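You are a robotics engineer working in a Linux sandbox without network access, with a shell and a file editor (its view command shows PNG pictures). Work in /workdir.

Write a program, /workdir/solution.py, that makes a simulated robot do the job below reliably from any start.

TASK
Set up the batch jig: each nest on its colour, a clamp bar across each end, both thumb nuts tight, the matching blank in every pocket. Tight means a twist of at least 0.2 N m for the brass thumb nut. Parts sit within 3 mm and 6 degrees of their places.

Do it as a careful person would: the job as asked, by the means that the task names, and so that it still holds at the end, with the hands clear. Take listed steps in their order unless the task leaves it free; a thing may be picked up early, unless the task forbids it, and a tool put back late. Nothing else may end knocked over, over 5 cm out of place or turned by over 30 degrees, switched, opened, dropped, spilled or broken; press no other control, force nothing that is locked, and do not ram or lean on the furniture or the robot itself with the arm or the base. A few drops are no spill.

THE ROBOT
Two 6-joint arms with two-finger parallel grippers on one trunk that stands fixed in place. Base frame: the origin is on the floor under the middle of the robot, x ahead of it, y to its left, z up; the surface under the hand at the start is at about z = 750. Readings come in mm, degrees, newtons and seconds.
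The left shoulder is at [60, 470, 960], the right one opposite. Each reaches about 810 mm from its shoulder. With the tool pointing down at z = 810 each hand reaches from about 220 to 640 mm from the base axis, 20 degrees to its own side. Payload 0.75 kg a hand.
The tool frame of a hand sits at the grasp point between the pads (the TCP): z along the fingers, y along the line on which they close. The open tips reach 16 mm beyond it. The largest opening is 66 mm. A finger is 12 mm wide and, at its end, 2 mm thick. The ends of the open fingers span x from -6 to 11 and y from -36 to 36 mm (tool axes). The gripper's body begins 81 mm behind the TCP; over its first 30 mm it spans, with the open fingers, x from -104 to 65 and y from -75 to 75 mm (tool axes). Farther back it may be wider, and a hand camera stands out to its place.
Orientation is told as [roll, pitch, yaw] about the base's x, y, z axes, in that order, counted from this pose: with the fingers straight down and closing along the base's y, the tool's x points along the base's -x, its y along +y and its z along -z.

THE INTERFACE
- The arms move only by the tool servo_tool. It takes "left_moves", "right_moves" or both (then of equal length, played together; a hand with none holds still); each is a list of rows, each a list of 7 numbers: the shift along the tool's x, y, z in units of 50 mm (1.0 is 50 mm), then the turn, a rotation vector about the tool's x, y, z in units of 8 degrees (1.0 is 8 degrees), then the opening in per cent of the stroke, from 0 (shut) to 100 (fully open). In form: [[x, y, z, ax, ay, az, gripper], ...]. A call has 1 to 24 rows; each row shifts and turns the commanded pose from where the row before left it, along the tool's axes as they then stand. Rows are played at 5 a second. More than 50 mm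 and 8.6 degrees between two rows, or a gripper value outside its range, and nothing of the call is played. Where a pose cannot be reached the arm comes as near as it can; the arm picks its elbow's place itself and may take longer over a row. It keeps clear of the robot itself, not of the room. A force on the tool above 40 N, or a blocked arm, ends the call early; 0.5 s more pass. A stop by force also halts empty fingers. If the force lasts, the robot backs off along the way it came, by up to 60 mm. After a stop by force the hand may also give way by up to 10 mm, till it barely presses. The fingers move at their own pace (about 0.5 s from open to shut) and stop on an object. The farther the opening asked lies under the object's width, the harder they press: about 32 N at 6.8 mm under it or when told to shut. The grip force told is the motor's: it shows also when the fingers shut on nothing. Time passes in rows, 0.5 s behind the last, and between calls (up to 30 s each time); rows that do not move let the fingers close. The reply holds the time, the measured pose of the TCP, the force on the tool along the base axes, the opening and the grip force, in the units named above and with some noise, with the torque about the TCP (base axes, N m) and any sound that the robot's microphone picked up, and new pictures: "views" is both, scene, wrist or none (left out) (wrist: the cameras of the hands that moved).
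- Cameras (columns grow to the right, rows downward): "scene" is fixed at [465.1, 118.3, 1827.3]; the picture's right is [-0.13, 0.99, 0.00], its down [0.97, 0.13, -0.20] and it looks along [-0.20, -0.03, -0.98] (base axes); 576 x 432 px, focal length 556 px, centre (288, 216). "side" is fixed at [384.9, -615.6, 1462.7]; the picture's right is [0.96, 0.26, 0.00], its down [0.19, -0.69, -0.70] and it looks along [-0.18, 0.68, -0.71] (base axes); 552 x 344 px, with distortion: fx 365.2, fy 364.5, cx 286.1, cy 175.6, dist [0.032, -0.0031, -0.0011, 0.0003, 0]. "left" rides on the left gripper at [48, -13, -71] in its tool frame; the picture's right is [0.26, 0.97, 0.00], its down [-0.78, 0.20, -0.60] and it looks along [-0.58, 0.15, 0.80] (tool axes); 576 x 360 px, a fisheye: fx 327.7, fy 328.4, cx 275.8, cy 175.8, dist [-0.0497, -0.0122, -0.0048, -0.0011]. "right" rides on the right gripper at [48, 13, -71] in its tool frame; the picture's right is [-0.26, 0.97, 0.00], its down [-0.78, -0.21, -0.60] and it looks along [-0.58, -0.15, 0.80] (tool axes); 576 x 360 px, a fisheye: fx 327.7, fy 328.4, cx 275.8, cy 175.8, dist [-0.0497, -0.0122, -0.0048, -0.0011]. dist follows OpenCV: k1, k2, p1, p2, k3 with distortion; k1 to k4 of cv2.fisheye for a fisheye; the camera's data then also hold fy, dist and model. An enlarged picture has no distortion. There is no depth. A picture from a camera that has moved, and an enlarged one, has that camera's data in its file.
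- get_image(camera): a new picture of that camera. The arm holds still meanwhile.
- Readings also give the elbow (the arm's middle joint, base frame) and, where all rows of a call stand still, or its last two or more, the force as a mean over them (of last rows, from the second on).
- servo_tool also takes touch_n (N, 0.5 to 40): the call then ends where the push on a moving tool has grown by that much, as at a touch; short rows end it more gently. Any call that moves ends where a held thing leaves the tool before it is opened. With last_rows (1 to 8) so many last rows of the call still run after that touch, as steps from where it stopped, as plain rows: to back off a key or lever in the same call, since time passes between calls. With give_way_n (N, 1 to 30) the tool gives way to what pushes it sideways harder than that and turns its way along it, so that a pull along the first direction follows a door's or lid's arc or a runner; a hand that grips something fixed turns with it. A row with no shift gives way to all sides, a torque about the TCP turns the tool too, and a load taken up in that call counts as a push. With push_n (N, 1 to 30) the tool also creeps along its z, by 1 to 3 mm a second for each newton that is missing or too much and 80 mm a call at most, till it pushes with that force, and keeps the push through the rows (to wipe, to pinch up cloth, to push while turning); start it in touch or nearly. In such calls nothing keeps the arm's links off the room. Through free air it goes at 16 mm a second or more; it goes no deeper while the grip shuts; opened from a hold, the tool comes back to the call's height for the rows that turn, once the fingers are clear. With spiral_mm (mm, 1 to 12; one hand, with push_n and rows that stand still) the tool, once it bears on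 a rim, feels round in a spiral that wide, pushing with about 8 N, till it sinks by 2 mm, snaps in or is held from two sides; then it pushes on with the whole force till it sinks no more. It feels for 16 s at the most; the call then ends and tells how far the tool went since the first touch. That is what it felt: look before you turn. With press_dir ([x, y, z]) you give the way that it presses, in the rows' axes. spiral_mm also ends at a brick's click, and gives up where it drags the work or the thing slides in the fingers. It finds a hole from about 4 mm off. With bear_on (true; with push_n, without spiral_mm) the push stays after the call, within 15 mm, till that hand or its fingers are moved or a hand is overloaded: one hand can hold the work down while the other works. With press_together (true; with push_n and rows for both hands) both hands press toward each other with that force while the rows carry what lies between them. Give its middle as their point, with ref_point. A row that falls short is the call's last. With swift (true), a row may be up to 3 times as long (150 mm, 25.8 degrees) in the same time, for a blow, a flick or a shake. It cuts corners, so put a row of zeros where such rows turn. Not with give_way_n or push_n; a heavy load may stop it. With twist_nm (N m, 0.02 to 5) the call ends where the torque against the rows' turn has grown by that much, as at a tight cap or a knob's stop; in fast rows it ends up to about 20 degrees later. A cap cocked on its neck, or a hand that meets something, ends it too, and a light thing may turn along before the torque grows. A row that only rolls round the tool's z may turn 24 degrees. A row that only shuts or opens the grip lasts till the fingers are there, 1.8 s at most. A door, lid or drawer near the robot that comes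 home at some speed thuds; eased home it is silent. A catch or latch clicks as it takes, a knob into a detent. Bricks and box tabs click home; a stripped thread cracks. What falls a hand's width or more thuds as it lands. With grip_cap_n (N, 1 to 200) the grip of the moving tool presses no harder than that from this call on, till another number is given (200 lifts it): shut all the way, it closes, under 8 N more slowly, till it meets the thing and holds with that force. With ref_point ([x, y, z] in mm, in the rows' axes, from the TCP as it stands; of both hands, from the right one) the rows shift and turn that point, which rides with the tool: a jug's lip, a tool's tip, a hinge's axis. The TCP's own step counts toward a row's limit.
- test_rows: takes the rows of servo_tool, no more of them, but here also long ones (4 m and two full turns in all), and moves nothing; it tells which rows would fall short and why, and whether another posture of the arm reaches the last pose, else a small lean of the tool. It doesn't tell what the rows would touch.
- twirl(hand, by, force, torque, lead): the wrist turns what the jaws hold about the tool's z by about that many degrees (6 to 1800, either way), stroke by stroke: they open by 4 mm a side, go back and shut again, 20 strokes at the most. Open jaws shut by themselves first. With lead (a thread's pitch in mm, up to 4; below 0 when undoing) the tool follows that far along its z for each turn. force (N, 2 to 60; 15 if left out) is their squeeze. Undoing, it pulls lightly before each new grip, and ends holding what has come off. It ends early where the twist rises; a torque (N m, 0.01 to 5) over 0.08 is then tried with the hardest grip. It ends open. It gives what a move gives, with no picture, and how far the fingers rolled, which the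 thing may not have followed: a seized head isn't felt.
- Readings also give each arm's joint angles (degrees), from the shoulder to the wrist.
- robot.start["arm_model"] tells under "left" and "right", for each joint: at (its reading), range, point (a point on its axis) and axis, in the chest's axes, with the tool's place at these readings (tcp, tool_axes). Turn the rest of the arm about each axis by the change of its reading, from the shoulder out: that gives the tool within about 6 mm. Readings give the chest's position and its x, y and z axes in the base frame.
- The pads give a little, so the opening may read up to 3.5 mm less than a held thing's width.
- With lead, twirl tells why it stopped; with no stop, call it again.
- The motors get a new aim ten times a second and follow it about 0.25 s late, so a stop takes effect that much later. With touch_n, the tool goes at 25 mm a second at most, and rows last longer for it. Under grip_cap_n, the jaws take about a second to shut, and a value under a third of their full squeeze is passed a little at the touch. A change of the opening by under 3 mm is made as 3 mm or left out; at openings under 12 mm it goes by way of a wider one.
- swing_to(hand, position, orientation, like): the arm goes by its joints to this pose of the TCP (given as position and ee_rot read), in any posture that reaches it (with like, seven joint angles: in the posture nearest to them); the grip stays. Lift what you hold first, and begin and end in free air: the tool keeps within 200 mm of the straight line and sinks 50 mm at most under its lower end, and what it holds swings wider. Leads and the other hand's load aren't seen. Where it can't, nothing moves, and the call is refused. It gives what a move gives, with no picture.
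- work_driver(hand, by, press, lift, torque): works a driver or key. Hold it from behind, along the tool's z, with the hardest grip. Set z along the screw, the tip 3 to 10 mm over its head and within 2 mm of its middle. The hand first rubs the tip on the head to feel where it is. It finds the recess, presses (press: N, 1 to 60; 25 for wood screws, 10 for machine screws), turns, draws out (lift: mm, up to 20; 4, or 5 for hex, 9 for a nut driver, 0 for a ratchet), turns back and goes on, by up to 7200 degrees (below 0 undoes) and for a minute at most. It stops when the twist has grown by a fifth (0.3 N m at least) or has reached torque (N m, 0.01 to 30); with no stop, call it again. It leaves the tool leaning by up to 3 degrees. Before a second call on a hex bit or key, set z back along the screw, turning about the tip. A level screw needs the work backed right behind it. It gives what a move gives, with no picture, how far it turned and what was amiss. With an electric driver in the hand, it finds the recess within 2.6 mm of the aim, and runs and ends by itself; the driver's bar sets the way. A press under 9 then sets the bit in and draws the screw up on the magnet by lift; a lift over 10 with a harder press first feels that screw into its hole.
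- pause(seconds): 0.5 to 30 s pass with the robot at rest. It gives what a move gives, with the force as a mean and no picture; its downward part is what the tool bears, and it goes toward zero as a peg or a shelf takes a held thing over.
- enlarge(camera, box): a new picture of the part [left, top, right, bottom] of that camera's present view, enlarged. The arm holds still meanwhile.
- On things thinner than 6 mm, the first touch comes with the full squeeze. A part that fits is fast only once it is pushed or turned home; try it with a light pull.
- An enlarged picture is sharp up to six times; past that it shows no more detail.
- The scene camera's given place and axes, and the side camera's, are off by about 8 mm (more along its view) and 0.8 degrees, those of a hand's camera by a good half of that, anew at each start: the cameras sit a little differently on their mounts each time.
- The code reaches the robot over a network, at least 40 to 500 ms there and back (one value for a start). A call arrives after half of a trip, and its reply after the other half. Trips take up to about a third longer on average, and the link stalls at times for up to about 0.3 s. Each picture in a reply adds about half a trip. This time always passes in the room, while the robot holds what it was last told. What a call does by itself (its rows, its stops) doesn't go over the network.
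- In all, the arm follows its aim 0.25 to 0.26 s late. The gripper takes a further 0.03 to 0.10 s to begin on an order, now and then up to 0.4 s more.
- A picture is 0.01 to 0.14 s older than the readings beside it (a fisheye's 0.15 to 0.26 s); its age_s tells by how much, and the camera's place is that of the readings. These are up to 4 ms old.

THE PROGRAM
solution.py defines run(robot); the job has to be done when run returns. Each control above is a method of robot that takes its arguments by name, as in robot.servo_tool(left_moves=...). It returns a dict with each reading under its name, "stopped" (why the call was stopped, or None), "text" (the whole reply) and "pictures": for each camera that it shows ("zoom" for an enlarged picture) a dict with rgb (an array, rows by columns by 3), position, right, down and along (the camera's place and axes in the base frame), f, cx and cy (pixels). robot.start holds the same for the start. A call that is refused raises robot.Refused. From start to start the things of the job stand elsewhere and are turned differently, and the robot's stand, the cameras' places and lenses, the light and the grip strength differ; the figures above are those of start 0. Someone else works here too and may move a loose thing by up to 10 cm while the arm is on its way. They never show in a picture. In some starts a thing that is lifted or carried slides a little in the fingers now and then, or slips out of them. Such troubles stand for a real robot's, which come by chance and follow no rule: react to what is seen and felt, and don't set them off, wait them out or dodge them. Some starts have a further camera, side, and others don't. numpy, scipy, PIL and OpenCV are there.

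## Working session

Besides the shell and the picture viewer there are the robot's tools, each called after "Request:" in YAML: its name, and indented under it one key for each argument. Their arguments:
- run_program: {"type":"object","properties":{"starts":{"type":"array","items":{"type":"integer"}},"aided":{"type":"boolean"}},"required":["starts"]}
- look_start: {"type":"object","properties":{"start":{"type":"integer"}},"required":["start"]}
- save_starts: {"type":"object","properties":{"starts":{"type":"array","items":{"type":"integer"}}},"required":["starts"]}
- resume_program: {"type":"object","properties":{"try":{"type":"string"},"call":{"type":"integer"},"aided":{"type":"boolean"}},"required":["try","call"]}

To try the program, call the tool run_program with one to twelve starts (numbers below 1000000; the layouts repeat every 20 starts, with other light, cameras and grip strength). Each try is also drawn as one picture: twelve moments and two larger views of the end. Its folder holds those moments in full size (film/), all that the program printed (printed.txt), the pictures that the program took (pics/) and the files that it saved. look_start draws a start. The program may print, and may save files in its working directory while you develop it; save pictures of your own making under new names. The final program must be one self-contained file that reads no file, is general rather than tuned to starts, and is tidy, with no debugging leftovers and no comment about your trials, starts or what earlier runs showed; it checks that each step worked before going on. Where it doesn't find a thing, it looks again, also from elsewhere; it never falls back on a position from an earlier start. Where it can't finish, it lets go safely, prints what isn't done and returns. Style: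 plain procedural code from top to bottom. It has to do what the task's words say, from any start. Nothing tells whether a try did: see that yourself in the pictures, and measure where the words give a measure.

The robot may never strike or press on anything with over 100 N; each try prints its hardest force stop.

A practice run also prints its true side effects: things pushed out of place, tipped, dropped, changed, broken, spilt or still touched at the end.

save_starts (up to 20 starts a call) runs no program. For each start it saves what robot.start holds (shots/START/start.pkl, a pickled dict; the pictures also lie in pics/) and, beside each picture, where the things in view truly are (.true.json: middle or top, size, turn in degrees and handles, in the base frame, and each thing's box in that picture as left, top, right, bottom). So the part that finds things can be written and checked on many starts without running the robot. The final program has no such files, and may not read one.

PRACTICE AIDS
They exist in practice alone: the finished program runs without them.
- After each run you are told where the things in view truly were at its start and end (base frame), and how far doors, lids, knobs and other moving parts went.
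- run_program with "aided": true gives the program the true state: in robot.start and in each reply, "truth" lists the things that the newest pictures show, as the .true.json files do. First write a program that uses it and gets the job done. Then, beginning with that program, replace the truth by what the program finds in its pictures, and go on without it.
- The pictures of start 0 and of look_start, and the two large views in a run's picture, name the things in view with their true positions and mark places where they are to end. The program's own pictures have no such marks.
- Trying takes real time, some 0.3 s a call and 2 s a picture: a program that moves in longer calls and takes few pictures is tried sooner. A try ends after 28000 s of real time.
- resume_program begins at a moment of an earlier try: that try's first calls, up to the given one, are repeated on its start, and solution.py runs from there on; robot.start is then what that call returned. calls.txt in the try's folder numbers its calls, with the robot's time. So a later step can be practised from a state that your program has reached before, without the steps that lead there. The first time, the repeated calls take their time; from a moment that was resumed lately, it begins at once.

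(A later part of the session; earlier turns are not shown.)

```bash
cd /workdir; cat src/c_vision.py src/d_arms.py
```

```text
# ---------------------------------------------------------------- pictures

SWELL = 0.4    # pixels


def make_view(picture, pose=None):
    """A picture with its lens and its camera's pose."""
    if pose is None:
        pose = frame(np.array([picture['right'], picture['down'], picture['along']]).T,
                     picture['position'])
    rgb = cv2.GaussianBlur(np.asarray(picture['rgb'], np.float32), (0, 0), 0.6)
    return Record(rgb=rgb, pose=pose, centre=np.array([picture['cx'], picture['cy']]) - 0.5,
                  focal=np.array([picture['f'], picture.get('fy', picture['f'])]),
                  fisheye=picture['dist'] if picture.get('model') == 'fisheye' else None)


def project(view, points):
    local = apply(inv(view.pose), points)
    if view.fisheye is None:
        scale = 1 / np.maximum(local[..., 2], 1e-3)
    else:
        radius = np.hypot(local[..., 0], local[..., 1]) + 1e-9
        angle = np.minimum(np.arctan2(radius, local[..., 2]), 1.2)
        scale = angle * np.polyval([*view.fisheye[3::-1], 1], angle ** 2) / radius
    return local[..., :2] * scale[..., None] * view.focal + view.centre


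def in_picture(view, pixels, border=2):
    return ((pixels > border) & (pixels < np.array(view.rgb.shape[1::-1]) - 1 - border)).all(-1)


def sample(view, pixels):
    return cv2.remap(view.rgb, pixels.astype(np.float32), None, cv2.INTER_LINEAR,
                     borderMode=cv2.BORDER_REPLICATE)


def hidden(view, points, screens):
    """Which points have one of the (pose, solid) screens between them and the camera."""
    covered = np.zeros(len(points), bool)
    for pose, body in screens:
        local, eye = apply(inv(pose), points), apply(inv(pose), view.pose[:3, 3])
        start = local @ body.planes[:, :3].T + body.planes[:, 3]
        end = body.planes[:, :3] @ eye + body.planes[:, 3]
        crossing = start / (start - end + 1e-9)
        enter = np.where(start > end, crossing, 0).max(1)
        leave = np.where(start < end, crossing, 1).min(1)
        covered |= np.maximum(enter, 0) < np.minimum(leave, 1)
    return covered


def visible_edges(view, model, screens):
    """The edges of the model that the camera can see: points, directions, the way out of the
    body where they are its outline, and weights."""
    found = []
    for k, (pose, body) in enumerate(model):
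        sight = apply(inv(pose), view.pose[:3, 3]) - body.edges[:, :3]
        face1, face2 = body.edges[:, 6:9], body.edges[:, 9:12]
        front1, front2 = ((sight * face).sum(1) / norm(sight, axis=1) for face in (face1, face2))
        crease = (np.minimum(front1, front2) > 0.15) & ((face1 * face2).sum(1) < 0.8)
        outward = (face1 + face2) * (front1 * front2 < 0)[:, None]
        rows = np.c_[apply(pose, body.edges[:, :3]), body.edges[:, 3:6] @ pose[:3, :3].T,
                     outward @ pose[:3, :3].T, np.where(crease, 0.5, 1)]
        rows = rows[crease | ((front1 > 0) != (front2 > 0))]
        rows = rows[in_picture(view, project(view, rows[:, :3]), 4)]
        found.append(rows[~hidden(view, rows[:, :3], model[:k] + model[k + 1:] + screens)])
    return np.hsplit(np.vstack(found), [3, 6, 9])


def edge_peaks(view, pixels, along, across, reach):
    """Places and strengths of the colour steps on a line across each edge point."""
    steps = np.arange(-reach - 1, reach + 1.01, 0.5)
    lines = pixels[:, None] + steps[:, None] * across[:, None]
    colours = sum(sample(view, lines + k * along[:, None]) for k in (-1.2, 0, 1.2)) / 3
    slope = norm(colours[:, 2:] - colours[:, :-2], axis=2)
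    before, here, after = slope[:, :-2], slope[:, 1:-1], slope[:, 2:]
    places = steps[2:-2] + 0.25 * (before - after) / np.minimum(before - 2 * here + after, -1e-6)
    peak = (here > before) & (here >= after)
    return np.where(peak, places, 0), peak * here ** 2 / (here ** 2 + 50)


def fit(view, model, pose, play, screens=(), blur=4.0):
    """Move the model, a list of (pose, solid) that rides with pose, onto the picture's edges.

    play: how far each of the six coordinates may be off, in the axes of pose; blur: how many
    pixels the edges may be off at first. A seventh coordinate lets the outline swell or shrink
    a little, as light and shadow make it. Gives the new pose, the share of the edges that was
    found, and the spread that is left."""
    prior, now = np.diag(1 / np.square([*play, SWELL])), pose
    for width in np.geomspace(blur, 0.7, 2 + int(np.log2(blur) * 1.5)):
        moved = now @ inv(pose)
        points, ways, outward, trust = visible_edges(view, [(moved @ p, b) for p, b in model], list(screens))
        if len(points) < 12:
            return Record(pose=pose, share=0.0, count=0, spread=np.diag(np.square(play)))
        pixels = project(view, points)
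        along = project(view, points + 0.05 * ways) - pixels
        along /= norm(along, axis=1)[:, None] + 1e-12
        across = along[:, ::-1] * [1, -1]
        places, strength = edge_peaks(view, pixels, along, across, np.ceil(2.5 * width))
        local = apply(inv(now), points)
        nudged = [apply(now @ from_six(0.01 * e), local) for e in np.eye(6)] + [points + 0.01 * outward]
        slopes = np.stack([((project(view, p) - pixels) * across).sum(1) / 0.01 for p in nudged], 1)
        slopes[:, 6] = np.sign(slopes[:, 6].round(3))
        step, gone = np.zeros(7), np.r_[to_six(inv(pose) @ now), 0]
        for _ in range(4):
            near = strength * np.exp(-0.5 * ((places - (slopes @ step)[:, None]) / width) ** 2)
            total = near.sum(1) + 1e-9
            weight = trust[:, 0] * total / (total + 0.15)
            weight *= min(1, 40 / weight.sum()) / (0.5 * width) ** 2
            spread = inv(slopes.T @ (slopes * weight[:, None]) + prior)
            step = spread @ (slopes.T @ (weight * (near * places).sum(1) / total) - prior @ gone)
        now = now @ from_six(step[:6])
    match = (strength * np.exp(-0.5 * (places - (slopes @ step)[:, None]) ** 2)).max(1)
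    return Record(pose=now, share=np.average(match, weights=trust[:, 0]), count=len(match),
                  spread=spread[:6, :6], swell=step[6])


def edge_field(rgb):
    """How clear an edge each pixel lies on, times the cosine and sine of twice its direction."""
    gx, gy = (cv2.Sobel(rgb, -1, *order, scale=1 / 8) for order in ((1, 0), (0, 1)))
    strength = (gx * gx + gy * gy).sum(2) + 40
    return np.dstack([f.sum(2) / strength for f in (gy * gy - gx * gx, -2 * gx * gy)])


def sweep(view, name, rest, low, high, headings, grain, count):
    """The likeliest poses of a thing that lies as at rest, but turned and with its middle
    between low and high, by the edge directions in a plan view at the height of its outline."""
    edges = KINDS[name].solids[0].edges
    ups = np.c_[edges[:, 6:9] @ rest[2, :3], edges[:, 9:] @ rest[2, :3]]
    sharp = (edges[:, 6:9] * edges[:, 9:]).sum(1) < 0.9
    edges = edges[(ups.max(1) > 0.05) & (sharp | (ups.min(1) < 0.05))]
    points, ways = apply(rest, edges[:, :3]), edges[:, 3:6] @ rest[:3, :3].T
    rim = int(norm(points[:, :2], axis=1).max() / grain) + 3
    xs, ys = (np.arange(a - rim * grain, b + rim * grain, grain) for a, b in zip(low, high))
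    pixels = project(view, np.dstack([*np.meshgrid(xs, ys), np.full((len(ys), len(xs)), points[:, 2].mean())]))
    field = edge_field(cv2.GaussianBlur(sample(view, pixels), (0, 0), 0.7))
    field[~in_picture(view, pixels)] = 0
    scores = []
    for angle in headings:
        spots = np.round(apply(turn('z', angle), points)[:, 1::-1] / grain).astype(int) + rim
        doubled = 2 * (np.arctan2(ways[:, 1], ways[:, 0]) + np.radians(angle))
        pattern = np.zeros((2 * rim + 1, 2 * rim + 1, 2), np.float32)
        np.add.at(pattern, tuple(spots.T), np.c_[np.cos(doubled), np.sin(doubled)])
        scores.append(cv2.matchTemplate(field, pattern, cv2.TM_CCORR))
    best, angles = np.max(scores, 0), np.asarray(headings)[np.argmax(scores, 0)]
    peaks = np.argwhere(best == cv2.dilate(best, np.ones((9, 9), np.uint8)))
    peaks = peaks[np.argsort(-best[tuple(peaks.T)])[:count]]
    return [shift(xs[j + rim], ys[i + rim]) @ turn('z', angles[i, j]) @ rest for i, j in peaks]


# Each colour is one or more boxes of (hue, saturation, value), from low to high.
COLOURS = {
    'red': [((-20, 0.22, 0.2), (9, 1, 1))],
    'green': [((115, 0.22, 0.15), (178, 1, 1))],
    'blue': [((200, 0.38, 0.2), (245, 1, 1))],
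    'black': [((120, 0, 0), (290, 0.55, 0.5)), ((-60, 0, 0), (300, 0.2, 0.5))],
    'brass': [((37, 0.2, 0.25), (80, 1, 1))],
    'copper': [((14, 0.2, 0.25), (40, 1, 1))],
    'steel': [((130, 0, 0.3), (250, 0.4, 1)), ((-60, 0, 0.3), (300, 0.15, 1))],
}


def colour_match(view, name, pose, screens=()):
    """The share of a thing's top that has the right colour; glare counts as nearly right."""
    votes = [0.5]
    if tilt(pose) > 45:
        pose = shift(*middle(name, pose)) @ shift(z=-KINDS[name].height / 2)
    for colour, spots in KINDS[name].paint:
        points = apply(pose, spots)
        rgb = sample(view, project(view, points)[None]) / 255
        hsv = cv2.cvtColor(rgb, cv2.COLOR_RGB2HSV)[0]
        hsv[:, 0] = (hsv[:, 0] + 60) % 360 - 60
        right = np.any([((hsv >= a) & (hsv <= b)).all(1) for a, b in COLOURS[colour]], 0)
        glare = (rgb[0, :, :2] > 0.94).all(1)
        seen = in_picture(view, project(view, points)) & ~hidden(view, points, screens)
        votes += list(np.maximum(right, 0.8 * glare)[seen])
    return np.mean(votes)


def judge(view, name, pose, play, screens=(), blur=3.0):
    """Fit one thing and score it by its edges and its colour."""
    result = fit(view, bodies(name, pose), pose, play, screens, blur)
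    result.name, result.seat = name, None
    result.score = result.share * (0.4 + 0.6 * colour_match(view, name, result.pose, screens))
    return result


def encloses(thing, point, margin=0.0):
    """Whether the point lies in the box round a thing, widened by margin."""
    shape = KINDS[thing.name]
    half = np.r_[shape.solids[0].corners[:, :2].max(0), shape.height / 2]
    return bool((abs(apply(inv(thing.pose), point) - [0, 0, half[2]]) < half + margin + [0, 0, 3]).all())


def sightings(view, name, low, high, count, screens=(), taken=(), rest=shift(z=TABLE),
              play=(5, 5, 0.5, 0.2, 0.2, 5)):
    """Places between low and high where the picture may show such a thing, best first."""
    long, lying = KINDS[name].symmetry >= 180, 45 < tilt(rest) < 135
    headings = np.arange(0, 180 if long or lying else KINDS[name].symmetry or 1, 2.5 if long else 10)
    poses = sweep(view, name, rest, low, high, headings, 2 if long else 1, 4 * count)
    poses = [p for p in poses if not any(encloses(t, middle(name, p)) for t in taken)][:count]
    if name == 'jig' or name == 'nut' and lying:
        poses += [p @ inv(rest) @ turn('z', 180) @ rest for p in poses]
    return sorted((judge(view, name, p, play, screens) for p in poses), key=lambda f: -f.score)


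def choose(found, wanted, least):
    """The best sightings that do not overlap, as many of each name as are wanted."""
    chosen = []
    for f in sorted(found, key=lambda f: -f.score):
        room = wanted.count(f.name) > [c.name for c in chosen].count(f.name)
        if room and f.score > least and not any(
                encloses(a, middle(b.name, b.pose), 5) for c in chosen for a, b in ((c, f), (f, c))):
            chosen.append(f)
    return chosen


# ---------------------------------------------------------------- arms

UPPER_ARM, CRANK = np.hypot(300, 59.55), np.degrees(np.arctan2(59.55, 300))
FOREARM, HAND = 300.0, 199.6
LOWEST = np.array([-160, -95, 16, -170, -102, -172])
HIGHEST = np.array([160, 68.5, 168, 170, 122, 172])
DOWN = np.diag([-1.0, 1, -1, 1])
# A joint stops short of its aim by about BAND; SLACK takes it well back through that play.
BAND = np.array([0.25, 0.7, 0.42, 0.13, 0.1, 0.3])
SLACK = np.array([1.0, 2.2, 1.5, 1.0, 1.0, 1.3])


def shoulder(side):
    return np.array([60.0, -470 * side, 960])


def forward(side, q):
    return (shift(*shoulder(side)) @ turn('z', side * q[0]) @ turn('y', q[1] + CRANK)
            @ shift(z=UPPER_ARM) @ turn('y', q[2] - CRANK - 90) @ shift(x=FOREARM)
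            @ turn('x', side * q[3]) @ turn('y', q[4]) @ turn('x', side * q[5])
            @ shift(x=HAND) @ turn('y', 90))


def inverse(side, pose):
    """The two postures, one for each bend of the wrist, that give this pose of the tool."""
    x, y, z = pose[:3, 3] - HAND * pose[:3, 2] - shoulder(side)
    cosine = (x * x + y * y + z * z - UPPER_ARM ** 2 - FOREARM ** 2) / (2 * UPPER_ARM * FOREARM)
    if abs(cosine) > 1:
        return []
    bend = np.arccos(cosine)
    lift = np.arctan2(np.hypot(x, y), z) - np.arctan2(FOREARM * np.sin(bend), UPPER_ARM + FOREARM * cosine)
    swivel, lift, bend = np.degrees([np.arctan2(y, x), lift, bend])
    w = (turn('z', swivel) @ turn('y', lift + bend - 90)).T @ pose @ turn('y', -90)
    return [np.r_[side * swivel, lift - CRANK, bend + CRANK, np.degrees([
        side * np.arctan2(s * w[1, 0], -s * w[2, 0]), s * np.arccos(np.clip(w[0, 0], -1, 1)),
        side * np.arctan2(s * w[0, 1], s * w[0, 2])])] for s in (1, -1)]


def make_arm(robot, name, side):
    mount = shift(48, 12.8 * side, -70.8) @ turn('z', 90 + 14.83 * side) @ turn('x', -36.62)
    arm = Record(robot=robot, name=name, side=side, drawn_mount=mount, mount=mount,
                 offsets=np.zeros(6), base=np.zeros(3), calibrated=False, held=None, hold=None, key=None,
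                 sag=np.array([0, -1.1, -0.4, 0, 0, 0]))
    note(arm, robot.start)
    arm.aim = arm.joints
    return arm


def note(arm, reply):
    """Take over the arm's readings; the pose is read more finely than the joints."""
    axes = Rotation.from_euler('xyz', reply[arm.name + '_ee_rot'], degrees=True).as_matrix()
    rough = np.delete(reply[arm.name + '_joint angles'], 2)
    fine = inverse(arm.side, frame(axes, reply[arm.name + '_position']) @ DOWN)
    arm.joints = next((q for q in fine if abs(q - rough).max() < 3), rough)
    arm.gap = reply[arm.name + '_finger_gap']
    arm.moment = np.array(reply[arm.name + '_moment'])


def tool_pose(arm, q=None):
    """Where the tool truly is at these readings of the joints, or at the present ones."""
    return shift(*arm.base) @ forward(arm.side, (arm.joints if q is None else q) + arm.offsets)


def postures(arm, pose):
    found = [q - arm.offsets for q in inverse(arm.side, shift(*-arm.base) @ pose)]
    return [q for q in found if (q > LOWEST).all() and (q < HIGHEST).all()]


def posture(arm, pose, like=None):
    """The joint readings for this pose that are nearest to the given or the present ones."""
    like = arm.joints if like is None else like
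    found = [q for q in postures(arm, pose) if abs(q - like).max() < 100]
    if not found:
        raise Trouble('the %s arm cannot get there' % arm.name)
    return min(found, key=lambda q: abs(q - like).max())


def command(arm, control, **arguments):
    try:
        reply = control(**arguments)
    except arm.robot.Refused as reason:
        raise Trouble('a move was refused: %s' % reason)
    note(arm, reply)
    return reply


def swing(arm, aim):
    """Move by the joints; a long way that is refused is gone in halves."""
    pose = forward(arm.side, aim)
    angles = Rotation.from_matrix((pose @ DOWN)[:3, :3]).as_euler('xyz', degrees=True)
    try:
        reply = command(arm, arm.robot.swing_to, hand=arm.name, position=pose[:3, 3].tolist(),
                        orientation=angles.tolist(), like=np.insert(aim, 2, 0).tolist())
    except Trouble:
        if abs(aim - arm.joints).max() < 40:
            raise
        swing(arm, (aim + arm.joints + arm.sag) / 2)
        return swing(arm, aim)
    arm.aim = aim
    if reply['stopped']:
        raise Trouble('the %s arm was stopped: %s' % (arm.name, reply['stopped']))


def play_rows(arm, rows, **options):
    """Gives the reason for which the rows were stopped, if they were."""
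    return command(arm, arm.robot.servo_tool, views='none', **options, **{arm.name + '_moves': rows})['stopped']


def set_gap(arm, gap):
    play_rows(arm, [[0.0] * 6 + [float(min(1.5 * gap + 0.7, 100)) if gap else 0.0]])


def approach(arm, pose, tolerance=1.0, tries=3):
    """Come down to the pose with every joint moving the way it does in a descent, and lead
    each by what it stopped short, so that friction leaves the tool where it should be."""
    want = posture(arm, pose)
    above = posture(arm, shift(z=10) @ pose, want)
    way = np.where(abs(want - above) > 0.1, np.sign(want - above), np.sign(want - arm.joints))
    for attempt in range(tries):
        arm.lead = arm.sag + way * BAND
        if ((want - arm.joints) * way < -0.1).any() or tool_pose(arm)[2, 3] < pose[2, 3] + 10:
            swing(arm, above + arm.lead - way * SLACK)
        swing(arm, want + arm.lead)
        miss = to_six(inv(pose) @ tool_pose(arm))
        arm.sag = arm.sag + np.clip(want - arm.joints, -2, 2) * (0.35 if norm(miss[:3]) < 1.2 else 0.8)
        if norm(miss[:3]) < tolerance and norm(miss[3:]) < tolerance:
            break


def lower(arm, pose):
    """Go on down after an approach; gives how far above the pose the tool stays."""
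    swing(arm, posture(arm, pose) + arm.lead)
    return tool_pose(arm)[2, 3] - pose[2, 3]


def rise(arm, height):
    """Go straight up: the aims are first taken across the joints' play."""
    here, target = arm.joints, raised(arm, arm.joints, height)
    way = np.where(abs(target - here) > 0.01 * height, np.sign(target - here), 0)
    swing(arm, here + 0.15 * (target - here) + arm.sag + way * BAND)
    swing(arm, target + arm.sag + way * BAND)


def raised(arm, q, height):
    """The posture that much higher, drawn in a little where the arm is too short for it."""
    pose = shift(z=height) @ tool_pose(arm, q)
    inward = (shoulder(arm.side) - pose[:3, 3]) * [1, 1, 0]
    for share in (0, 0.01, 0.02, 0.04, 0.08, 0.15):
        for other in postures(arm, shift(*share * inward) @ pose):
            if abs(other - q).max() < 70:
                return other
    return q - [0, height / 8, 0, 0, 0, 0]


def hand_view(arm):
    command(arm, arm.robot.pause, seconds=0.5)
    picture = arm.robot.get_image(camera=arm.name)['pictures'][arm.name]
    return make_view(picture, tool_pose(arm) @ arm.mount)


def close_view(arm, view, model):
    """An enlargement of the part of a hand picture that shows the model."""
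    pixels = project(view, outline_points(model))
    box = np.clip([pixels.min(0) - 15, pixels.max(0) + 15], 0, view.rgb.shape[1::-1])
    zoom = arm.robot.enlarge(camera=arm.name, box=box.round().ravel().tolist())['pictures']['zoom']
    return make_view(zoom, view.pose)


# ---------------------------------------------------------------- keeping clear

MAP_CORNER, MAP_CELLS, MAP_CELL = np.array([0.0, -900]), (450, 900), 2.0
STAND_EDGE, STAND_TOP = 173.0, 839.0      # the plate that carries the arms


def far_edge(world):
    """Behind the jig stand things that are not the job's."""
    return outline_points(bodies('jig', world.jig.pose)[:1])[:, 0].max()


def height_map(world, margin, without=()):
    """How high the things on the table reach, each widened by margin. Whatever may stand
    behind the job's things and well to their sides is counted as walls."""
    heights = np.full(MAP_CELLS, TABLE, np.float32)
    for behind, height in ((22, 45), (220, 300)):
        heights[int((far_edge(world) + behind - MAP_CORNER[0]) / MAP_CELL):] = TABLE + height
    ys = MAP_CORNER[1] + MAP_CELL * np.arange(MAP_CELLS[1])
    heights[:, (ys < world.bounds[0][1] - 200) | (ys > world.bounds[1][1] + 200)] = TABLE + 200
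    heights[:int((STAND_EDGE + max(arm.base[0] for arm in world.arms) - MAP_CORNER[0]) / MAP_CELL)] = STAND_TOP
    tops = [apply(pose, body.corners) for thing in [world.jig] + world.parts
            if not any(thing is other for other in without)
            for pose, body in bodies(thing.name, thing.pose)]
    for corners in sorted(tops, key=lambda c: c[:, 2].max()):
        cells = np.round((corners[:, :2] - MAP_CORNER) / MAP_CELL).astype(np.int32)
        cv2.fillConvexPoly(heights, cv2.convexHull(cells[:, ::-1].copy()), float(corners[:, 2].max()))
    size = 2 * int(margin / MAP_CELL) + 1
    return cv2.dilate(heights, cv2.getStructuringElement(cv2.MORPH_ELLIPSE, (size, size)))


def headroom(heights, points):
    """How far the points could sink before they touch; below zero where they do."""
    cells = np.round((points[:, :2] - MAP_CORNER) / MAP_CELL).astype(int)
    return (points[:, 2] - heights[tuple(np.clip(cells, 0, np.array(MAP_CELLS) - 1).T)]).min()


def off_stand(arm, q, points):
    """Whether the robot, which goes by its readings, takes the hand to be clear of its stand."""
    x, _, z = apply(forward(arm.side, q), points).T
    return ((x > STAND_EDGE) | (z > STAND_TOP)).all()


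def travel(world, arm, target, clearance=16):
    """Swing to a posture, by way of points high enough to clear everything."""
    heights = height_map(world, 14, [arm.held])
    points = hand_points(arm.gap)
    if arm.held:
        points = np.vstack([points, outline_points(bodies(arm.held.name, arm.hold))])

    def room(a, b):
        steps = np.linspace(a, b, 3 + int(abs(a - b).max() / 4))
        return min(headroom(heights, apply(tool_pose(arm, q), points)) for q in steps)

    for up, over in sorted(itertools.product((0, 25, 50, 90, 140, 200), repeat=2), key=sum):
        first, last = raised(arm, arm.joints, up), raised(arm, target, over)
        if room(first, last) > clearance:
            break
    if up:
        rise(arm, up)
    for q in [last, target] if over else [target]:
        swing(arm, q + arm.sag)


def park(world, arm):
    """Out of the fixed camera's view and the other arm's way."""
    pose = shift(180, -540 * arm.side, 1060) @ turn('z', -30 * arm.side) @ DOWN
    target = inverse(arm.side, pose)[0]
    if abs(target - arm.joints).max() > 6:
        if world.bounds:
            travel(world, arm, target, 45)
        else:
            swing(arm, target)


def park_arms(world, but=None):
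    for arm in world.arms:
        if arm is not but:
            park(world, arm)
```

```bash
cd /workdir; cat src/e_calibrate.py src/f_survey.py
```

```text
# ---------------------------------------------------------------- calibration

def viewpoint(arm, spot, yaw, lean, height):
    """The pose of the tool from which its camera, that high over the spot, sees it just
    beyond the finger tips."""
    pose = turn('z', yaw) @ turn('y', -lean) @ DOWN
    camera = pose @ arm.drawn_mount
    sight = camera[:3, :3] @ [0, -0.25, 1]
    return shift(*(spot + sight * height / sight[2] - camera[:3, 3])) @ pose


def viewing_postures(world, arm, spot, count, heights=(190, 250)):
    """Postures that show the spot, as unlike each other as they can be."""
    ground, points, found = height_map(world, 40), hand_points(66), []
    for yaw, lean, height in itertools.product(range(0, 360, 20), range(-30, 36, 13), heights):
        pose = viewpoint(arm, spot, yaw, lean, height)
        if headroom(ground, apply(pose, points)) > 55:
            found += [(abs(lean) + height / 10, q) for q in postures(arm, pose)
                      if q[4] > 15 and abs(q[3]) < 70 and q[2] > 28]
    found = [q for _, q in sorted(found, key=lambda entry: entry[0])]
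    chosen = found[:1]
    while len(chosen) < min(count, len(found)):
        chosen.append(max(found, key=lambda q: min(norm((q - c) * [3, 1, 1, 1, 1, 0.5]) for c in chosen)))
    return sorted(chosen, key=lambda q: q[5])


def fit_mount(arm, views):
    """Where the camera sits, from the open fingers: their edges alone are in all the pictures."""
    view = Record(**dict(vars(views[0]), rgb=np.mean([v.rgb for v in views], 0), pose=arm.drawn_mount))
    model = fingers(np.eye(4), 66)
    points, ways = np.hsplit(np.array([np.r_[p, w] for p, w, _, _ in zip(
        *visible_edges(view, model[::2], model[1::2])) if p[2] > -28]), 2)
    along = project(view, points + 0.05 * ways) - project(view, points)
    doubled = 2 * np.arctan2(along[:, 1], along[:, 0])
    field = cv2.GaussianBlur(np.mean([edge_field(v.rgb) for v in views], 0), (0, 0), 2)
    shifts = np.mgrid[-14:15, -14:15, -22:23:2].reshape(3, -1).T @ arm.drawn_mount[:3, :3].T
    edges = sample(Record(rgb=field), project(view, shifts[:, None] + points))
    pose = shift(*shifts[np.argmax((edges * np.c_[np.cos(doubled), np.sin(doubled)]).sum((1, 2)))])
    for blur in (3, 2):
        model = fingers(pose, 66)
        seen = fit(view, model[::2], pose, (2, 2, 2, 0.2, 0.2, 0.2), model[1::2], blur)
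        pose = seen.pose
    if seen.share < 0.45:
        raise Trouble('the %s camera does not show its fingers' % arm.name)
    arm.mount = inv(pose) @ arm.drawn_mount


def adjust_arm(arm, jig, sights):
    """Find the joints' offsets and the base's place that explain (joints, jig as seen, spread)."""
    floor = np.diag([0.5, 0.5, 0.5, 0.15, 0.15, 0.15]) ** 2
    scales = [np.linalg.cholesky(inv(spread + floor)).T for _, _, spread in sights]

    def misses(x):
        arm.offsets, arm.base = x[:6], x[6:]
        found = [scale @ to_six(inv(jig) @ tool_pose(arm, q) @ arm.mount @ seen)
                 for (q, seen, _), scale in zip(sights, scales)]
        return np.concatenate(found + [x / [1.2, 1.2, 1.5, 3, 3, 3, 15, 15, 4]])

    best = least_squares(misses, np.r_[arm.offsets, arm.base], loss='soft_l1', f_scale=1.5)
    return norm(misses(best.x)[:-9].reshape(-1, 6), axis=1)


def hand_screens(arm, view):
    """What hides the table in a hand picture: the fingers and what they hold."""
    tool = view.pose @ inv(arm.mount)
    return fingers(tool, arm.gap) + (bodies(arm.held.name, tool @ arm.hold) if arm.held else [])


def assembly(world, without=None):
    """The jig with all that is seated on it."""
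    return [body for thing in [world.jig] + [p for p in world.parts if p.seat and p is not without]
            for body in bodies(thing.name, thing.pose)]


def find_jig(world, arm, view, reach):
    """The jig in a hand picture; reach: how far it may be off."""
    screens, pose = hand_screens(arm, view), world.jig.pose
    starts, play, blur = [level(pose, TABLE)], (3, 3, 2, 0.6, 0.6, 1.5), 6
    if reach > 5:
        starts = sweep(view, 'jig', shift(z=TABLE), pose[:2, 3] - reach, pose[:2, 3] + reach,
                       heading(pose) + np.arange(-12, 13, 2), 3, 4)
        play, blur = (15, 15, 12, 4, 4, 4), 12
    found = [fit(view, [(s @ inv(pose) @ p, b) for p, b in assembly(world)], s, play, screens, blur)
             for s in starts]
    return max(found, key=lambda f: f.share * colour_match(view, 'jig', f.pose, screens))


def calibrate(world, arm):
    """Look at the jig from several postures and learn how the readings differ from the truth."""
    park_arms(world, but=arm)
    set_gap(arm, 70)
    shots = []
    for q in viewing_postures(world, arm, world.jig.pose[:3, 3], 8):
        travel(world, arm, q, 45)
        shots.append((arm.joints, hand_view(arm)))
    learn_arm(world, arm, shots)


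def learn_arm(world, arm, shots):
    arm.offsets, arm.base = np.zeros(6), np.zeros(3)
    fit_mount(arm, [view for _, view in shots])
    for reach in (50, 12, 0):
        sights = []
        for q, view in shots:
            view.pose = tool_pose(arm, q) @ arm.mount
            seen = find_jig(world, arm, view, reach)
            if seen.share > 0.55 and seen.count > 150:
                sights.append((q, inv(view.pose) @ seen.pose, seen.spread))
        misses = adjust_arm(arm, world.jig.pose, sights) if sights else np.zeros(0)
    if (misses < 6).sum() < max(3, len(shots) / 2):
        raise Trouble('the %s hand camera does not find the jig' % arm.name)
    arm.calibrated = True


# ---------------------------------------------------------------- finding the things

SURE = 0.62     # the score from which a sighting needs no second look


def make_seats():
    """Every place on the jig, in the order of the job; entry: how high its way in begins."""
    seats = [(0 if y else 1, colour + ' nest', shift(0, y, PLATE), STUD - PLATE - 3 * bool(y))
             for colour, y in ROWS.items()]
    for x in (-PIN, PIN):
        seats += [(2, 'bar', shift(x, 0, PLATE + 10) @ turn('z', 90), STUD - PLATE - 10),
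                  (3, 'nut', shift(x, 0, PLATE + 20), STUD - PLATE - 20)]
    seats += [(4, BLANK_FOR[colour], shift(x, y, PLATE), 10)
              for colour, y in ROWS.items() for x in POCKETS]
    return [Record(stage=stage, name=name, pose=pose, entry=entry, part=None, done=False)
            for stage, name, pose, entry in sorted(seats, key=lambda seat: seat[0])]


def scene_view(robot):
    """The fixed camera's picture, with the table pieced together from enlargements."""
    whole = robot.get_image(camera='scene')['pictures']['scene']
    size = np.array(whole['rgb'].shape[1::-1])
    table = layer(np.array(list(itertools.product(range(170, 700, 10), range(-650, 651, 10)))), TABLE)
    pixels = project(make_view(whole), table)
    low, high, tile = np.maximum(pixels.min(0), 0), np.minimum(pixels.max(0), size), size / 3
    rgb = cv2.resize(whole['rgb'], None, fx=3, fy=3, interpolation=cv2.INTER_CUBIC)
    for corner in itertools.product(*(np.linspace(a, b - t, int(np.ceil((b - a) / t)))
                                      for a, b, t in zip(low, high, tile))):
        if ((pixels > corner) & (pixels < corner + tile)).all(1).sum() > 20:
            box = np.r_[corner, corner + tile].tolist()
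            zoom = robot.enlarge(camera='scene', box=box)['pictures']['zoom']
            k = 3 * whole['f'] / zoom['f']
            offset = [3 * whole[c] - 0.5 - k * (zoom[c] - 0.5) for c in ('cx', 'cy')]
            cv2.warpAffine(zoom['rgb'], np.c_[k * np.eye(2), offset], rgb.shape[1::-1], rgb,
                           borderMode=cv2.BORDER_TRANSPARENT)
    return make_view(dict(whole, rgb=rgb, fy=3 * whole['f'], **{c: 3 * whole[c] for c in ('f', 'cx', 'cy')}))


def move_jig(world, pose):
    for thing in [p for p in world.parts if p.seat]:
        thing.pose = pose @ inv(world.jig.pose) @ thing.pose
    world.jig.pose = pose


def survey_jig(world, view):
    if not any(part.seat for part in world.parts):
        best = sightings(view, 'jig', (200, -400), (700, 400), 4)[0]
        if best.score < 0.4:
            raise Trouble('the jig is not in sight')
        world.jig = Record(name='jig', pose=level(best.pose, TABLE))
        return
    old = world.jig.pose
    starts = sweep(view, 'jig', shift(z=TABLE), old[:2, 3] - 120, old[:2, 3] + 120,
                   heading(old) + np.arange(-45, 46, 2.5), 2, 8)
    best = max((fit(view, [(s @ inv(old) @ p, b) for p, b in assembly(world)], s, (5, 5, 0.5, 0.2, 0.2, 3))
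                for s in [level(old, TABLE)] + starts), key=lambda f: f.share)
    move_jig(world, level(best.pose, TABLE))


def table_sightings(world, view, wanted, low, high, screens=(), count=40):
    """Sightings of parts that stand on the table; the long ones are found first."""
    long = [name for name in wanted if KINDS[name].symmetry == 180]
    found = [f for name in sorted(set(long)) for f in sightings(view, name, low, high, 5, screens, [world.jig])]
    taken = [world.jig] + choose(found, long, 0.5)
    return found + [f for name in sorted(set(wanted) - set(long))
                    for f in sightings(view, name, low, high, count, screens, taken)]


def seat_sighting(view, seat, pose, screens):
    """A part in or over its seat, which is at this pose; lie is its pose in the seat's frame."""
    best = max((judge(view, seat.name, pose @ shift(z=z), (1, 1, 1.5, 1, 1, 1.5), screens)
                for z in np.linspace(0, seat.entry, 3)), key=lambda f: f.score)
    best.lie = inv(pose) @ best.pose
    high = 2.2 + (seat.entry if seat.name == 'nut' else 0)
    if -5 < best.lie[2, 3] < high and norm(best.lie[:2, 3]) < 2.5 and tilt(best.lie) < 4:
        best.seat = seat
    return best


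def stray_sightings(world, view, name, low, high, screens, taken):
    """Sightings of a part that may have fallen: any way up, on the table, on the jig or in a seat."""
    screens = screens + assembly(world)
    found = [f for z, rest in itertools.product((0, 14, 26, 38), KINDS[name].rests)
             for f in sightings(view, name, low, high, 3, screens, taken, shift(z=TABLE + z) @ rest, [5] * 6)]
    exact, wide = height_map(world, 0), height_map(world, 20)
    found = [f for f in found for corners in [apply(f.pose, KINDS[name].solids[0].corners)]
             if headroom(exact, corners) > -11 and headroom(wide, corners) < 15]
    for seat in world.seats:
        pose = world.jig.pose @ seat.pose
        if seat.name == name and not seat.part and (low < pose[:2, 3]).all() and (pose[:2, 3] < high).all():
            found.append(seat_sighting(view, seat, pose, screens))
            found[-1].score += 0.03
    return found


def look_closer(world, spot, missing, taken):
    """What a hand's camera sees round a spot on the table. It sees better than the fixed one."""
    for arm in sorted(world.arms, key=lambda arm: norm(shoulder(arm.side) - spot)):
        for q in viewing_postures(world, arm, spot, 1):
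            park_arms(world, but=arm)
            travel(world, arm, q, 45)
            view = hand_view(arm)
            low, high = spot[:2] - 90, np.minimum(spot[:2] + 90, [far_edge(world) + 25, np.inf])
            screens = hand_screens(arm, view)
            found = table_sightings(world, view, missing, low, high, screens, 10)
            for name in sorted(set(missing) & world.handled):
                found += stray_sightings(world, view, name, low, high, screens, taken)
            for f in found:
                f.score += 0.1
            return found
    return []


def take_seat(world, part, seat):
    part.pose = world.jig.pose @ seat.pose @ shift(z=seat.entry if seat.name == 'nut' else 0)
    part.seat, seat.part, seat.done = seat, part, seat.name != 'nut'


def list_parts(world, known, chosen):
    """Make the chosen sightings the loose parts, and stretch the job's bounds round them."""
    world.parts = list(known)
    for f in chosen:
        astray = tilt(f.pose) > 7 or f.pose[2, 3] > TABLE + 7
        world.parts.append(Record(name=f.name, pose=f.pose if astray else level(f.pose, TABLE),
                                  seat=None, astray=astray))
    if not world.handled:
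        sure = [world.jig] + [f for f in chosen if f.score > SURE]
        corners = outline_points([body for thing in sure for body in bodies(thing.name, thing.pose)])
        world.bounds = corners[:, :2].min(0) + 3, corners[:, :2].max(0) - 3


def spots_to_search(world, traces, doubtful):
    """Where a part was last, where one may have been seen, and then all of the job's ground."""
    (_, right), (_, left) = world.bounds
    grid = [np.array([far_edge(world) - back, y, TABLE])
            for y in np.arange(right - 30, left + 90, 120) for back in (50, 175)]
    start = (traces + [world.jig.pose[:3, 3]])[0]
    return [s for s in traces + doubtful + sorted(grid, key=lambda s: norm(s - start))
            if right - 160 < s[1] < left + 160]


def survey(world):
    """Find the jig and the loose parts anew; look for the doubtful ones from close by."""
    park_arms(world)
    view = scene_view(world.robot)
    survey_jig(world, view)
    wanted, held = [seat.name for seat in world.seats if not seat.part], [a.held for a in world.arms if a.held]
    for part in held:
        wanted.remove(part.name)
        part.pose = shift(z=TABLE)
    known = [part for part in world.parts if part.seat] + held
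    before = [part for part in world.parts if not any(part is other for other in known)]
    found = table_sightings(world, view, wanted, np.array([170, -650]), np.array([far_edge(world) + 25, 650]))
    list_parts(world, known, choose(found, wanted, 0.3))
    for arm in world.arms:
        if not arm.calibrated:
            calibrate(world, arm)
    looked = []
    while len(sure := choose(found, wanted, SURE)) < len(wanted):
        missing = [name for name in wanted if wanted.count(name) > [f.name for f in sure].count(name)]
        traces = [np.r_[p.pose[:2, 3], TABLE] for p in before if p.name in missing
                  and not any(f.name == p.name and apart(f.pose, p.pose) < 15 for f in sure)]
        doubtful = [f.pose[:3, 3] for f in choose(found, wanted, 0.3) if f.score <= SURE and tilt(f.pose) < 7]
        spot = next((s for s in spots_to_search(world, traces, doubtful)
                     if all(norm((s - t)[:2]) > 45 for t in looked)), None)
        if spot is None:
            break
        looked.append(spot)
        list_parts(world, known, sure)
        found = [f for f in found if f.score > SURE or norm((f.pose[:3, 3] - spot)[:2]) > 45]
        found += look_closer(world, spot, missing, [world.jig] + world.parts)
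    chosen = choose(found, wanted, 0.52)
    list_parts(world, known, chosen)
    for f, part in zip(chosen, world.parts[len(known):]):
        if f.seat:
            take_seat(world, part, f.seat)
```

```bash
cd /workdir; cat src/g_plan.py src/h_handle.py
```

```text
# ---------------------------------------------------------------- choosing arm and grip

HOVER = 42.0
LEANS = (0, 8, -8, 16, -16, 23, -23, 29, -29, 35, 40)
STEEP = (45, -45, 90, -90, 135, -135, 180)      # for parts that have fallen over
SPARE = 14.0    # how much wider than a part the fingers open


def grip_pose(name, lean, offset):
    """The tool's pose in the frame of a part that it grips, leaning about the closing line.
    A nut is taken on the tool's axis, the rest in the middle of the pads. A hexagon that
    lies on a flat can only be taken across its corners."""
    if lean in STEEP:
        return (turn('z', 30 * (name == 'hexagon')) @ shift(z=KINDS[name].height - KINDS[name].pinch * 0.7)
                @ turn('y', -lean) @ DOWN @ shift(-PAD, 0, -9))
    height = KINDS[name].pinch + 5 * abs(np.sin(np.radians(lean))) + 2 * np.cos(np.radians(lean))
    return (shift(offset if lean >= 0 else -offset, 0, height) @ turn('y', -lean) @ DOWN
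            @ shift(0 if name == 'nut' else -PAD, 0, -14))


def alike(name, pose):
    """The poses in which a part looks and fits the same."""
    ends = [pose]
    if tilt(pose) > 45 and name != 'nut':
        ends.append(pose @ shift(z=KINDS[name].height) @ turn('x', 180))
    return [end @ turn('z', a) for end in ends for a in range(0, 360, KINDS[name].symmetry or 15)]


def strain(q):
    """How awkward a posture is: a stretched arm, a straight or a twisted wrist."""
    return ((max(0, 42 - q[2]) / 20) ** 2 + (max(0, q[1] - 60) / 4) ** 2 + (max(0, 40 - abs(q[4])) / 18) ** 2
            + (q[3] / 110) ** 2 + 0.5 * (q[4] < 0) + (max(0, abs(q[5]) - 150) / 15) ** 2)


def stances(world, name, pose, gap, without, leans=LEANS, lift=0.0, cants=(0,)):
    """For each arm and grip, the best way to have the hand on a part that lies at this pose.
    A hand that is canted sideways tips the part into line as it shuts."""
    maps = [height_map(world, margin, without) for margin in (2, 6, 12)]
    points, table = hand_points(gap), {}
    for arm, lean, offset in itertools.product(world.arms, leans, KINDS[name].offsets):
        grip, options = grip_pose(name, lean, offset), []
        if norm(shoulder(arm.side)[:2] - pose[:2, 3]) > 630 + 3.5 * abs(lean) - offset:
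            continue
        for way, cant in itertools.product(alike(name, pose), cants):
            take = shift(z=abs(cant) / 5) @ turn('x', cant) @ grip
            tool = shift(z=lift) @ way @ take
            if tool[2, 2] < -0.6 and abs(tool[2, 1]) < 0.45:
                options += [(strain(q) + 30 * tool[2, 1] ** 2 + world.doubt * world.dice.random(), way, take, tool, q)
                            for q in postures(arm, tool) if q[1] < 66 and q[2] > 22 and abs(q[4]) > 14]
        for cost, way, take, tool, q in sorted(options, key=lambda option: option[0]):
            key, hand = (arm.name, lean, offset), apply(tool, points)
            if key in table and table[key].cost < cost:
                break
            high = [h for h in postures(arm, shift(z=HOVER + 18) @ tool) if abs(h - q).max() < 45]
            if high and headroom(maps[0], hand) > 0 and off_stand(arm, q, points):
                cost += sum(p for p, m in zip((1.0, 0.3), maps[1:]) if headroom(m, hand) < 0)
                if key not in table or cost < table[key].cost:
                    table[key] = Record(arm=arm, key=key, cost=cost, pose=way, grip=grip, take=take, joints=q)
    return table


def release_height(world, seat):
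    """A nest next to a seated one is let go above it, and slides down its pins."""
    beside = [s for s in world.seats if s.part and 'nest' in s.name and apart(s.pose, seat.pose) < 50]
    return 10.5 if 'nest' in seat.name and beside else seat.entry - 0.5 if seat.name == 'nut' else 0.0


def seat_stances(world, seat):
    return stances(world, seat.name, world.jig.pose @ seat.pose, KINDS[seat.name].width + 5, [],
                   lift=release_height(world, seat))


def part_stances(world, part, pose=None):
    steep = STEEP if part.astray and tilt(part.pose) > 45 else ()
    cramped = pose is None and not part.seat and part.pose[0, 3] < STAND_EDGE + 90
    return stances(world, part.name, part.pose if pose is None else pose, KINDS[part.name].width + SPARE,
                   [part], steep or LEANS, cants=(0, 10, -10) if cramped else (0,))


def best_move(start, end, care):
    """The cheapest grip that serves at both ends; care weighs the end."""
    moves = [Record(cost=start[key].cost + care * (end[key].cost + min(abs(key[1]) / 32, 1.3) ** 2
                                                   + (key[2] / 36) ** 2), start=start[key], end=end[key])
             for key in start if key in end]
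    return min(moves, key=lambda move: move.cost, default=Record(cost=np.inf))


def stretch(name, pose):
    """How far the wrist that is worse off has to reach for a part; a hand leans along a long one."""
    leans = (-120, 120) if KINDS[name].symmetry == 180 else (0,)
    return max(min(norm((shoulder(side) - apply(pose, np.array([lean, 0, 0])))[:2]) for lean in leans)
               for side in (1, -1))


def free_spots(world, part, count, rest=np.eye(4)):
    """Bare places among the job's things, those that both arms reach best first."""
    heights, (low, high) = height_map(world, 12, [part]), world.bounds
    points, spots = outline_points(bodies(part.name, shift(z=0.5) @ rest)), []
    symmetry = 360 if 45 < tilt(rest) < 135 else KINDS[part.name].symmetry
    angles = range(0, symmetry or 1, 45 if symmetry in (90, 360) else 15 if symmetry == 180 else 30)
    places = [(shift(x, y, TABLE) @ turn('z', angle), angle) for angle in angles
              for x in np.arange(low[0], high[0], 12) for y in np.arange(low[1], high[1], 12)]
    for pose, angle in sorted(places, key=lambda place: stretch(part.name, place[0])):
        body = apply(pose, points)
        if (body[:, :2] > low).all() and (body[:, :2] < high).all() and headroom(heights, body) > 0 \
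                and all(a != angle or apart(other, pose) > 35 for other, a in spots):
            spots.append((pose, angle))
            if len(spots) == count:
                break
    return [pose @ rest for pose, _ in spots]


def route(world, part, start, ends, rest):
    """The first move of a part on its way to one of the ends, which are (seat, stances):
    straight there, or to a spot on the table from which another grip takes it on."""
    best = min((Record(move=best_move(start, end, 2), part=part, seat=seat) for seat, end in ends),
               key=lambda step: step.move.cost)
    best.cost = best.move.cost
    if best.cost > 3 + 3 * part.astray:
        for spot in free_spots(world, part, 48 if part.astray or KINDS[part.name].height < 20 else 20, rest):
            between = part_stances(world, part, spot)
            first = best_move(start, between, 0.5)
            cost = 2.5 + first.cost + min(best_move(between, end, 2).cost for _, end in ends)
            if cost < best.cost:
                best = Record(cost=cost, move=first, part=part, seat=None)
    return best


def plan(world, seats):
    """The next move. A part that has fallen is first stood on the table again."""
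    for part in world.parts:
        if part.astray and not part.seat:
            ends = [(None, part_stances(world, part, spot)) for spot in free_spots(world, part, 24)]
            step = route(world, part, part_stances(world, part), ends, KINDS[part.name].rests[:2][-1])
            if step.cost < np.inf:
                return step
    ends = sorted(((seat, seat_stances(world, seat)) for seat in seats),
                  key=lambda end: -best_move(end[1], end[1], 2).cost)
    for seat, end in ends:
        options = [(part, part_stances(world, part)) for part in world.parts
                   if part.name == seat.name and not part.seat and not part.astray and end]
        for part, start in sorted(options, key=lambda option: best_move(option[1], end, 2).cost):
            step = route(world, part, start, [(seat, end)], np.eye(4))
            if step.cost < np.inf:
                return step
    raise Trouble('no %s can be found and brought to its place' % seats[0].name)


# ---------------------------------------------------------------- taking and putting down

def nearest_alike(name, pose, like):
    """The same pose of a part, turned by its symmetry to come nearest to the other."""
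    angle, step = heading(inv(like) @ pose), KINDS[name].symmetry
    return pose @ turn('z', -(step * np.round(angle / step) if step else angle))


def locate(world, arm, part):
    """Find a loose part under the hand; tells whether it still lies where it was thought to."""
    view, old = hand_view(arm), part.pose
    screens = hand_screens(arm, view)
    if part.astray:
        found = [judge(view, part.name, shift(x, y) @ old, [3] * 6, screens + assembly(world), 6)
                 for x, y in itertools.product((-4, 0, 4), repeat=2)]
    else:
        others = [p for p in world.parts if p is not part and not p.seat]
        found = [judge(view, part.name, f.pose, (3, 3, 1, 0.5, 0.5, 3), screens)
                 for f in sightings(view, part.name, old[:2, 3] - 20, old[:2, 3] + 20, 3, screens, others)]
    best = max(found, key=lambda f: f.score, default=None)
    if not best or best.score < (0.42 if part.astray else 0.5):
        raise Trouble('the %s is not where it was' % part.name)
    part.pose = nearest_alike(part.name, best.pose, old)
    return apart(part.pose, old) < 8 and abs(heading(inv(old) @ part.pose)) < 8


def grips(arm, name):
    return -3 < arm.gap - KINDS[name].width < 4.5


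def pick(world, part, stance):
    """Lift a part; gives False, with the hand empty, if it has been moved."""
    arm, opening = stance.arm, KINDS[part.name].width + SPARE
    park_arms(world, but=arm)
    set_gap(arm, opening)
    part.pose = stance.pose
    travel(world, arm, raised(arm, stance.joints, HOVER))
    if not locate(world, arm, part):
        return False
    tool = part.pose @ stance.take
    depth = outline_points(bodies(part.name, part.pose))[:, 2].max() - apply(tool, hand_points(0))[:, 2].min()
    approach(arm, shift(z=min(depth + 4, 30)) @ tool, 1.3)
    if lower(arm, tool) > 3:
        raise Trouble('something is in the way of the fingers at the %s' % part.name)
    world.handled.add(part.name)
    set_gap(arm, 0)
    if not grips(arm, part.name):
        set_gap(arm, opening)
        raise Trouble('the fingers missed the %s' % part.name)
    miss = (inv(tool) @ tool_pose(arm))[:3, 3] * [1, 0, 1]
    arm.held, arm.hold, arm.key = part, shift(*-miss) @ inv(stance.grip), stance.key
    rise(arm, HOVER)
    return True


def measure_hold(arm, view):
    """How the part sits in the fingers; it may have slid or swung between the pads."""
    name, tool = arm.held.name, view.pose @ inv(arm.mount)
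    if not grips(arm, name):
        raise Trouble('the %s has slipped' % name)

    def attempt(hold):
        return fit(view, bodies(name, tool @ hold), tool @ hold, (2, 0.7, 1.5, 1, 2, 1),
                   fingers(tool, arm.gap), 5)

    best = attempt(arm.hold)
    if best.share < 0.75:
        slides = [shift(PAD + x, 0, 14 + z) @ turn('y', a) @ shift(-PAD, 0, -14) @ arm.hold
                  for x, z, a in itertools.product((-4, 0, 4), (-2, 2, 6), (-6, 0, 6))]
        best = max([best] + [attempt(hold) for hold in slides], key=lambda f: f.share)
    if best.share < 0.4:
        raise Trouble('the %s does not show in the fingers' % name)
    arm.hold = inv(tool) @ best.pose
    return best.share


def let_go(arm, spare):
    """Open, and leave the part where it is."""
    part = arm.held
    part.pose, arm.held = tool_pose(arm) @ arm.hold, None
    set_gap(arm, arm.gap + 1 + spare)
    rise(arm, HOVER)


def put_down(world, stance):
    """Set the held part on a bare place; the table straightens one that has swung in the fingers."""
    arm, part, tool = stance.arm, stance.arm.held, stance.pose @ stance.grip
    travel(world, arm, raised(arm, stance.joints, HOVER))
    approach(arm, shift(z=12) @ tool, 3)
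    if not any(lower(arm, shift(z=z) @ tool) > 1.5 for z in (3, -2, -5, -8)):
        raise Trouble('the %s finds no ground' % part.name)
    if tool_pose(arm)[2, 3] > tool[2, 3] + 11:
        raise Trouble('something lies where the %s was to go' % part.name)
    let_go(arm, SPARE - 4)
    part.astray = tilt(stance.pose) > 45
    part.pose = stance.pose if part.astray else level(part.pose, TABLE)


def set_aside(world, arm):
    """Get rid of the held part, so that it can be taken anew."""
    name = arm.held.name
    for rest in KINDS[name].rests:
        for spot in free_spots(world, arm.held, 40, rest):
            options = stances(world, name, spot, KINDS[name].width + SPARE, [arm.held], arm.key[1:2])
            if arm.key in options:
                park_arms(world, but=arm)
                return put_down(world, options[arm.key])
    raise Trouble('there is no room to put the %s down' % name)
```

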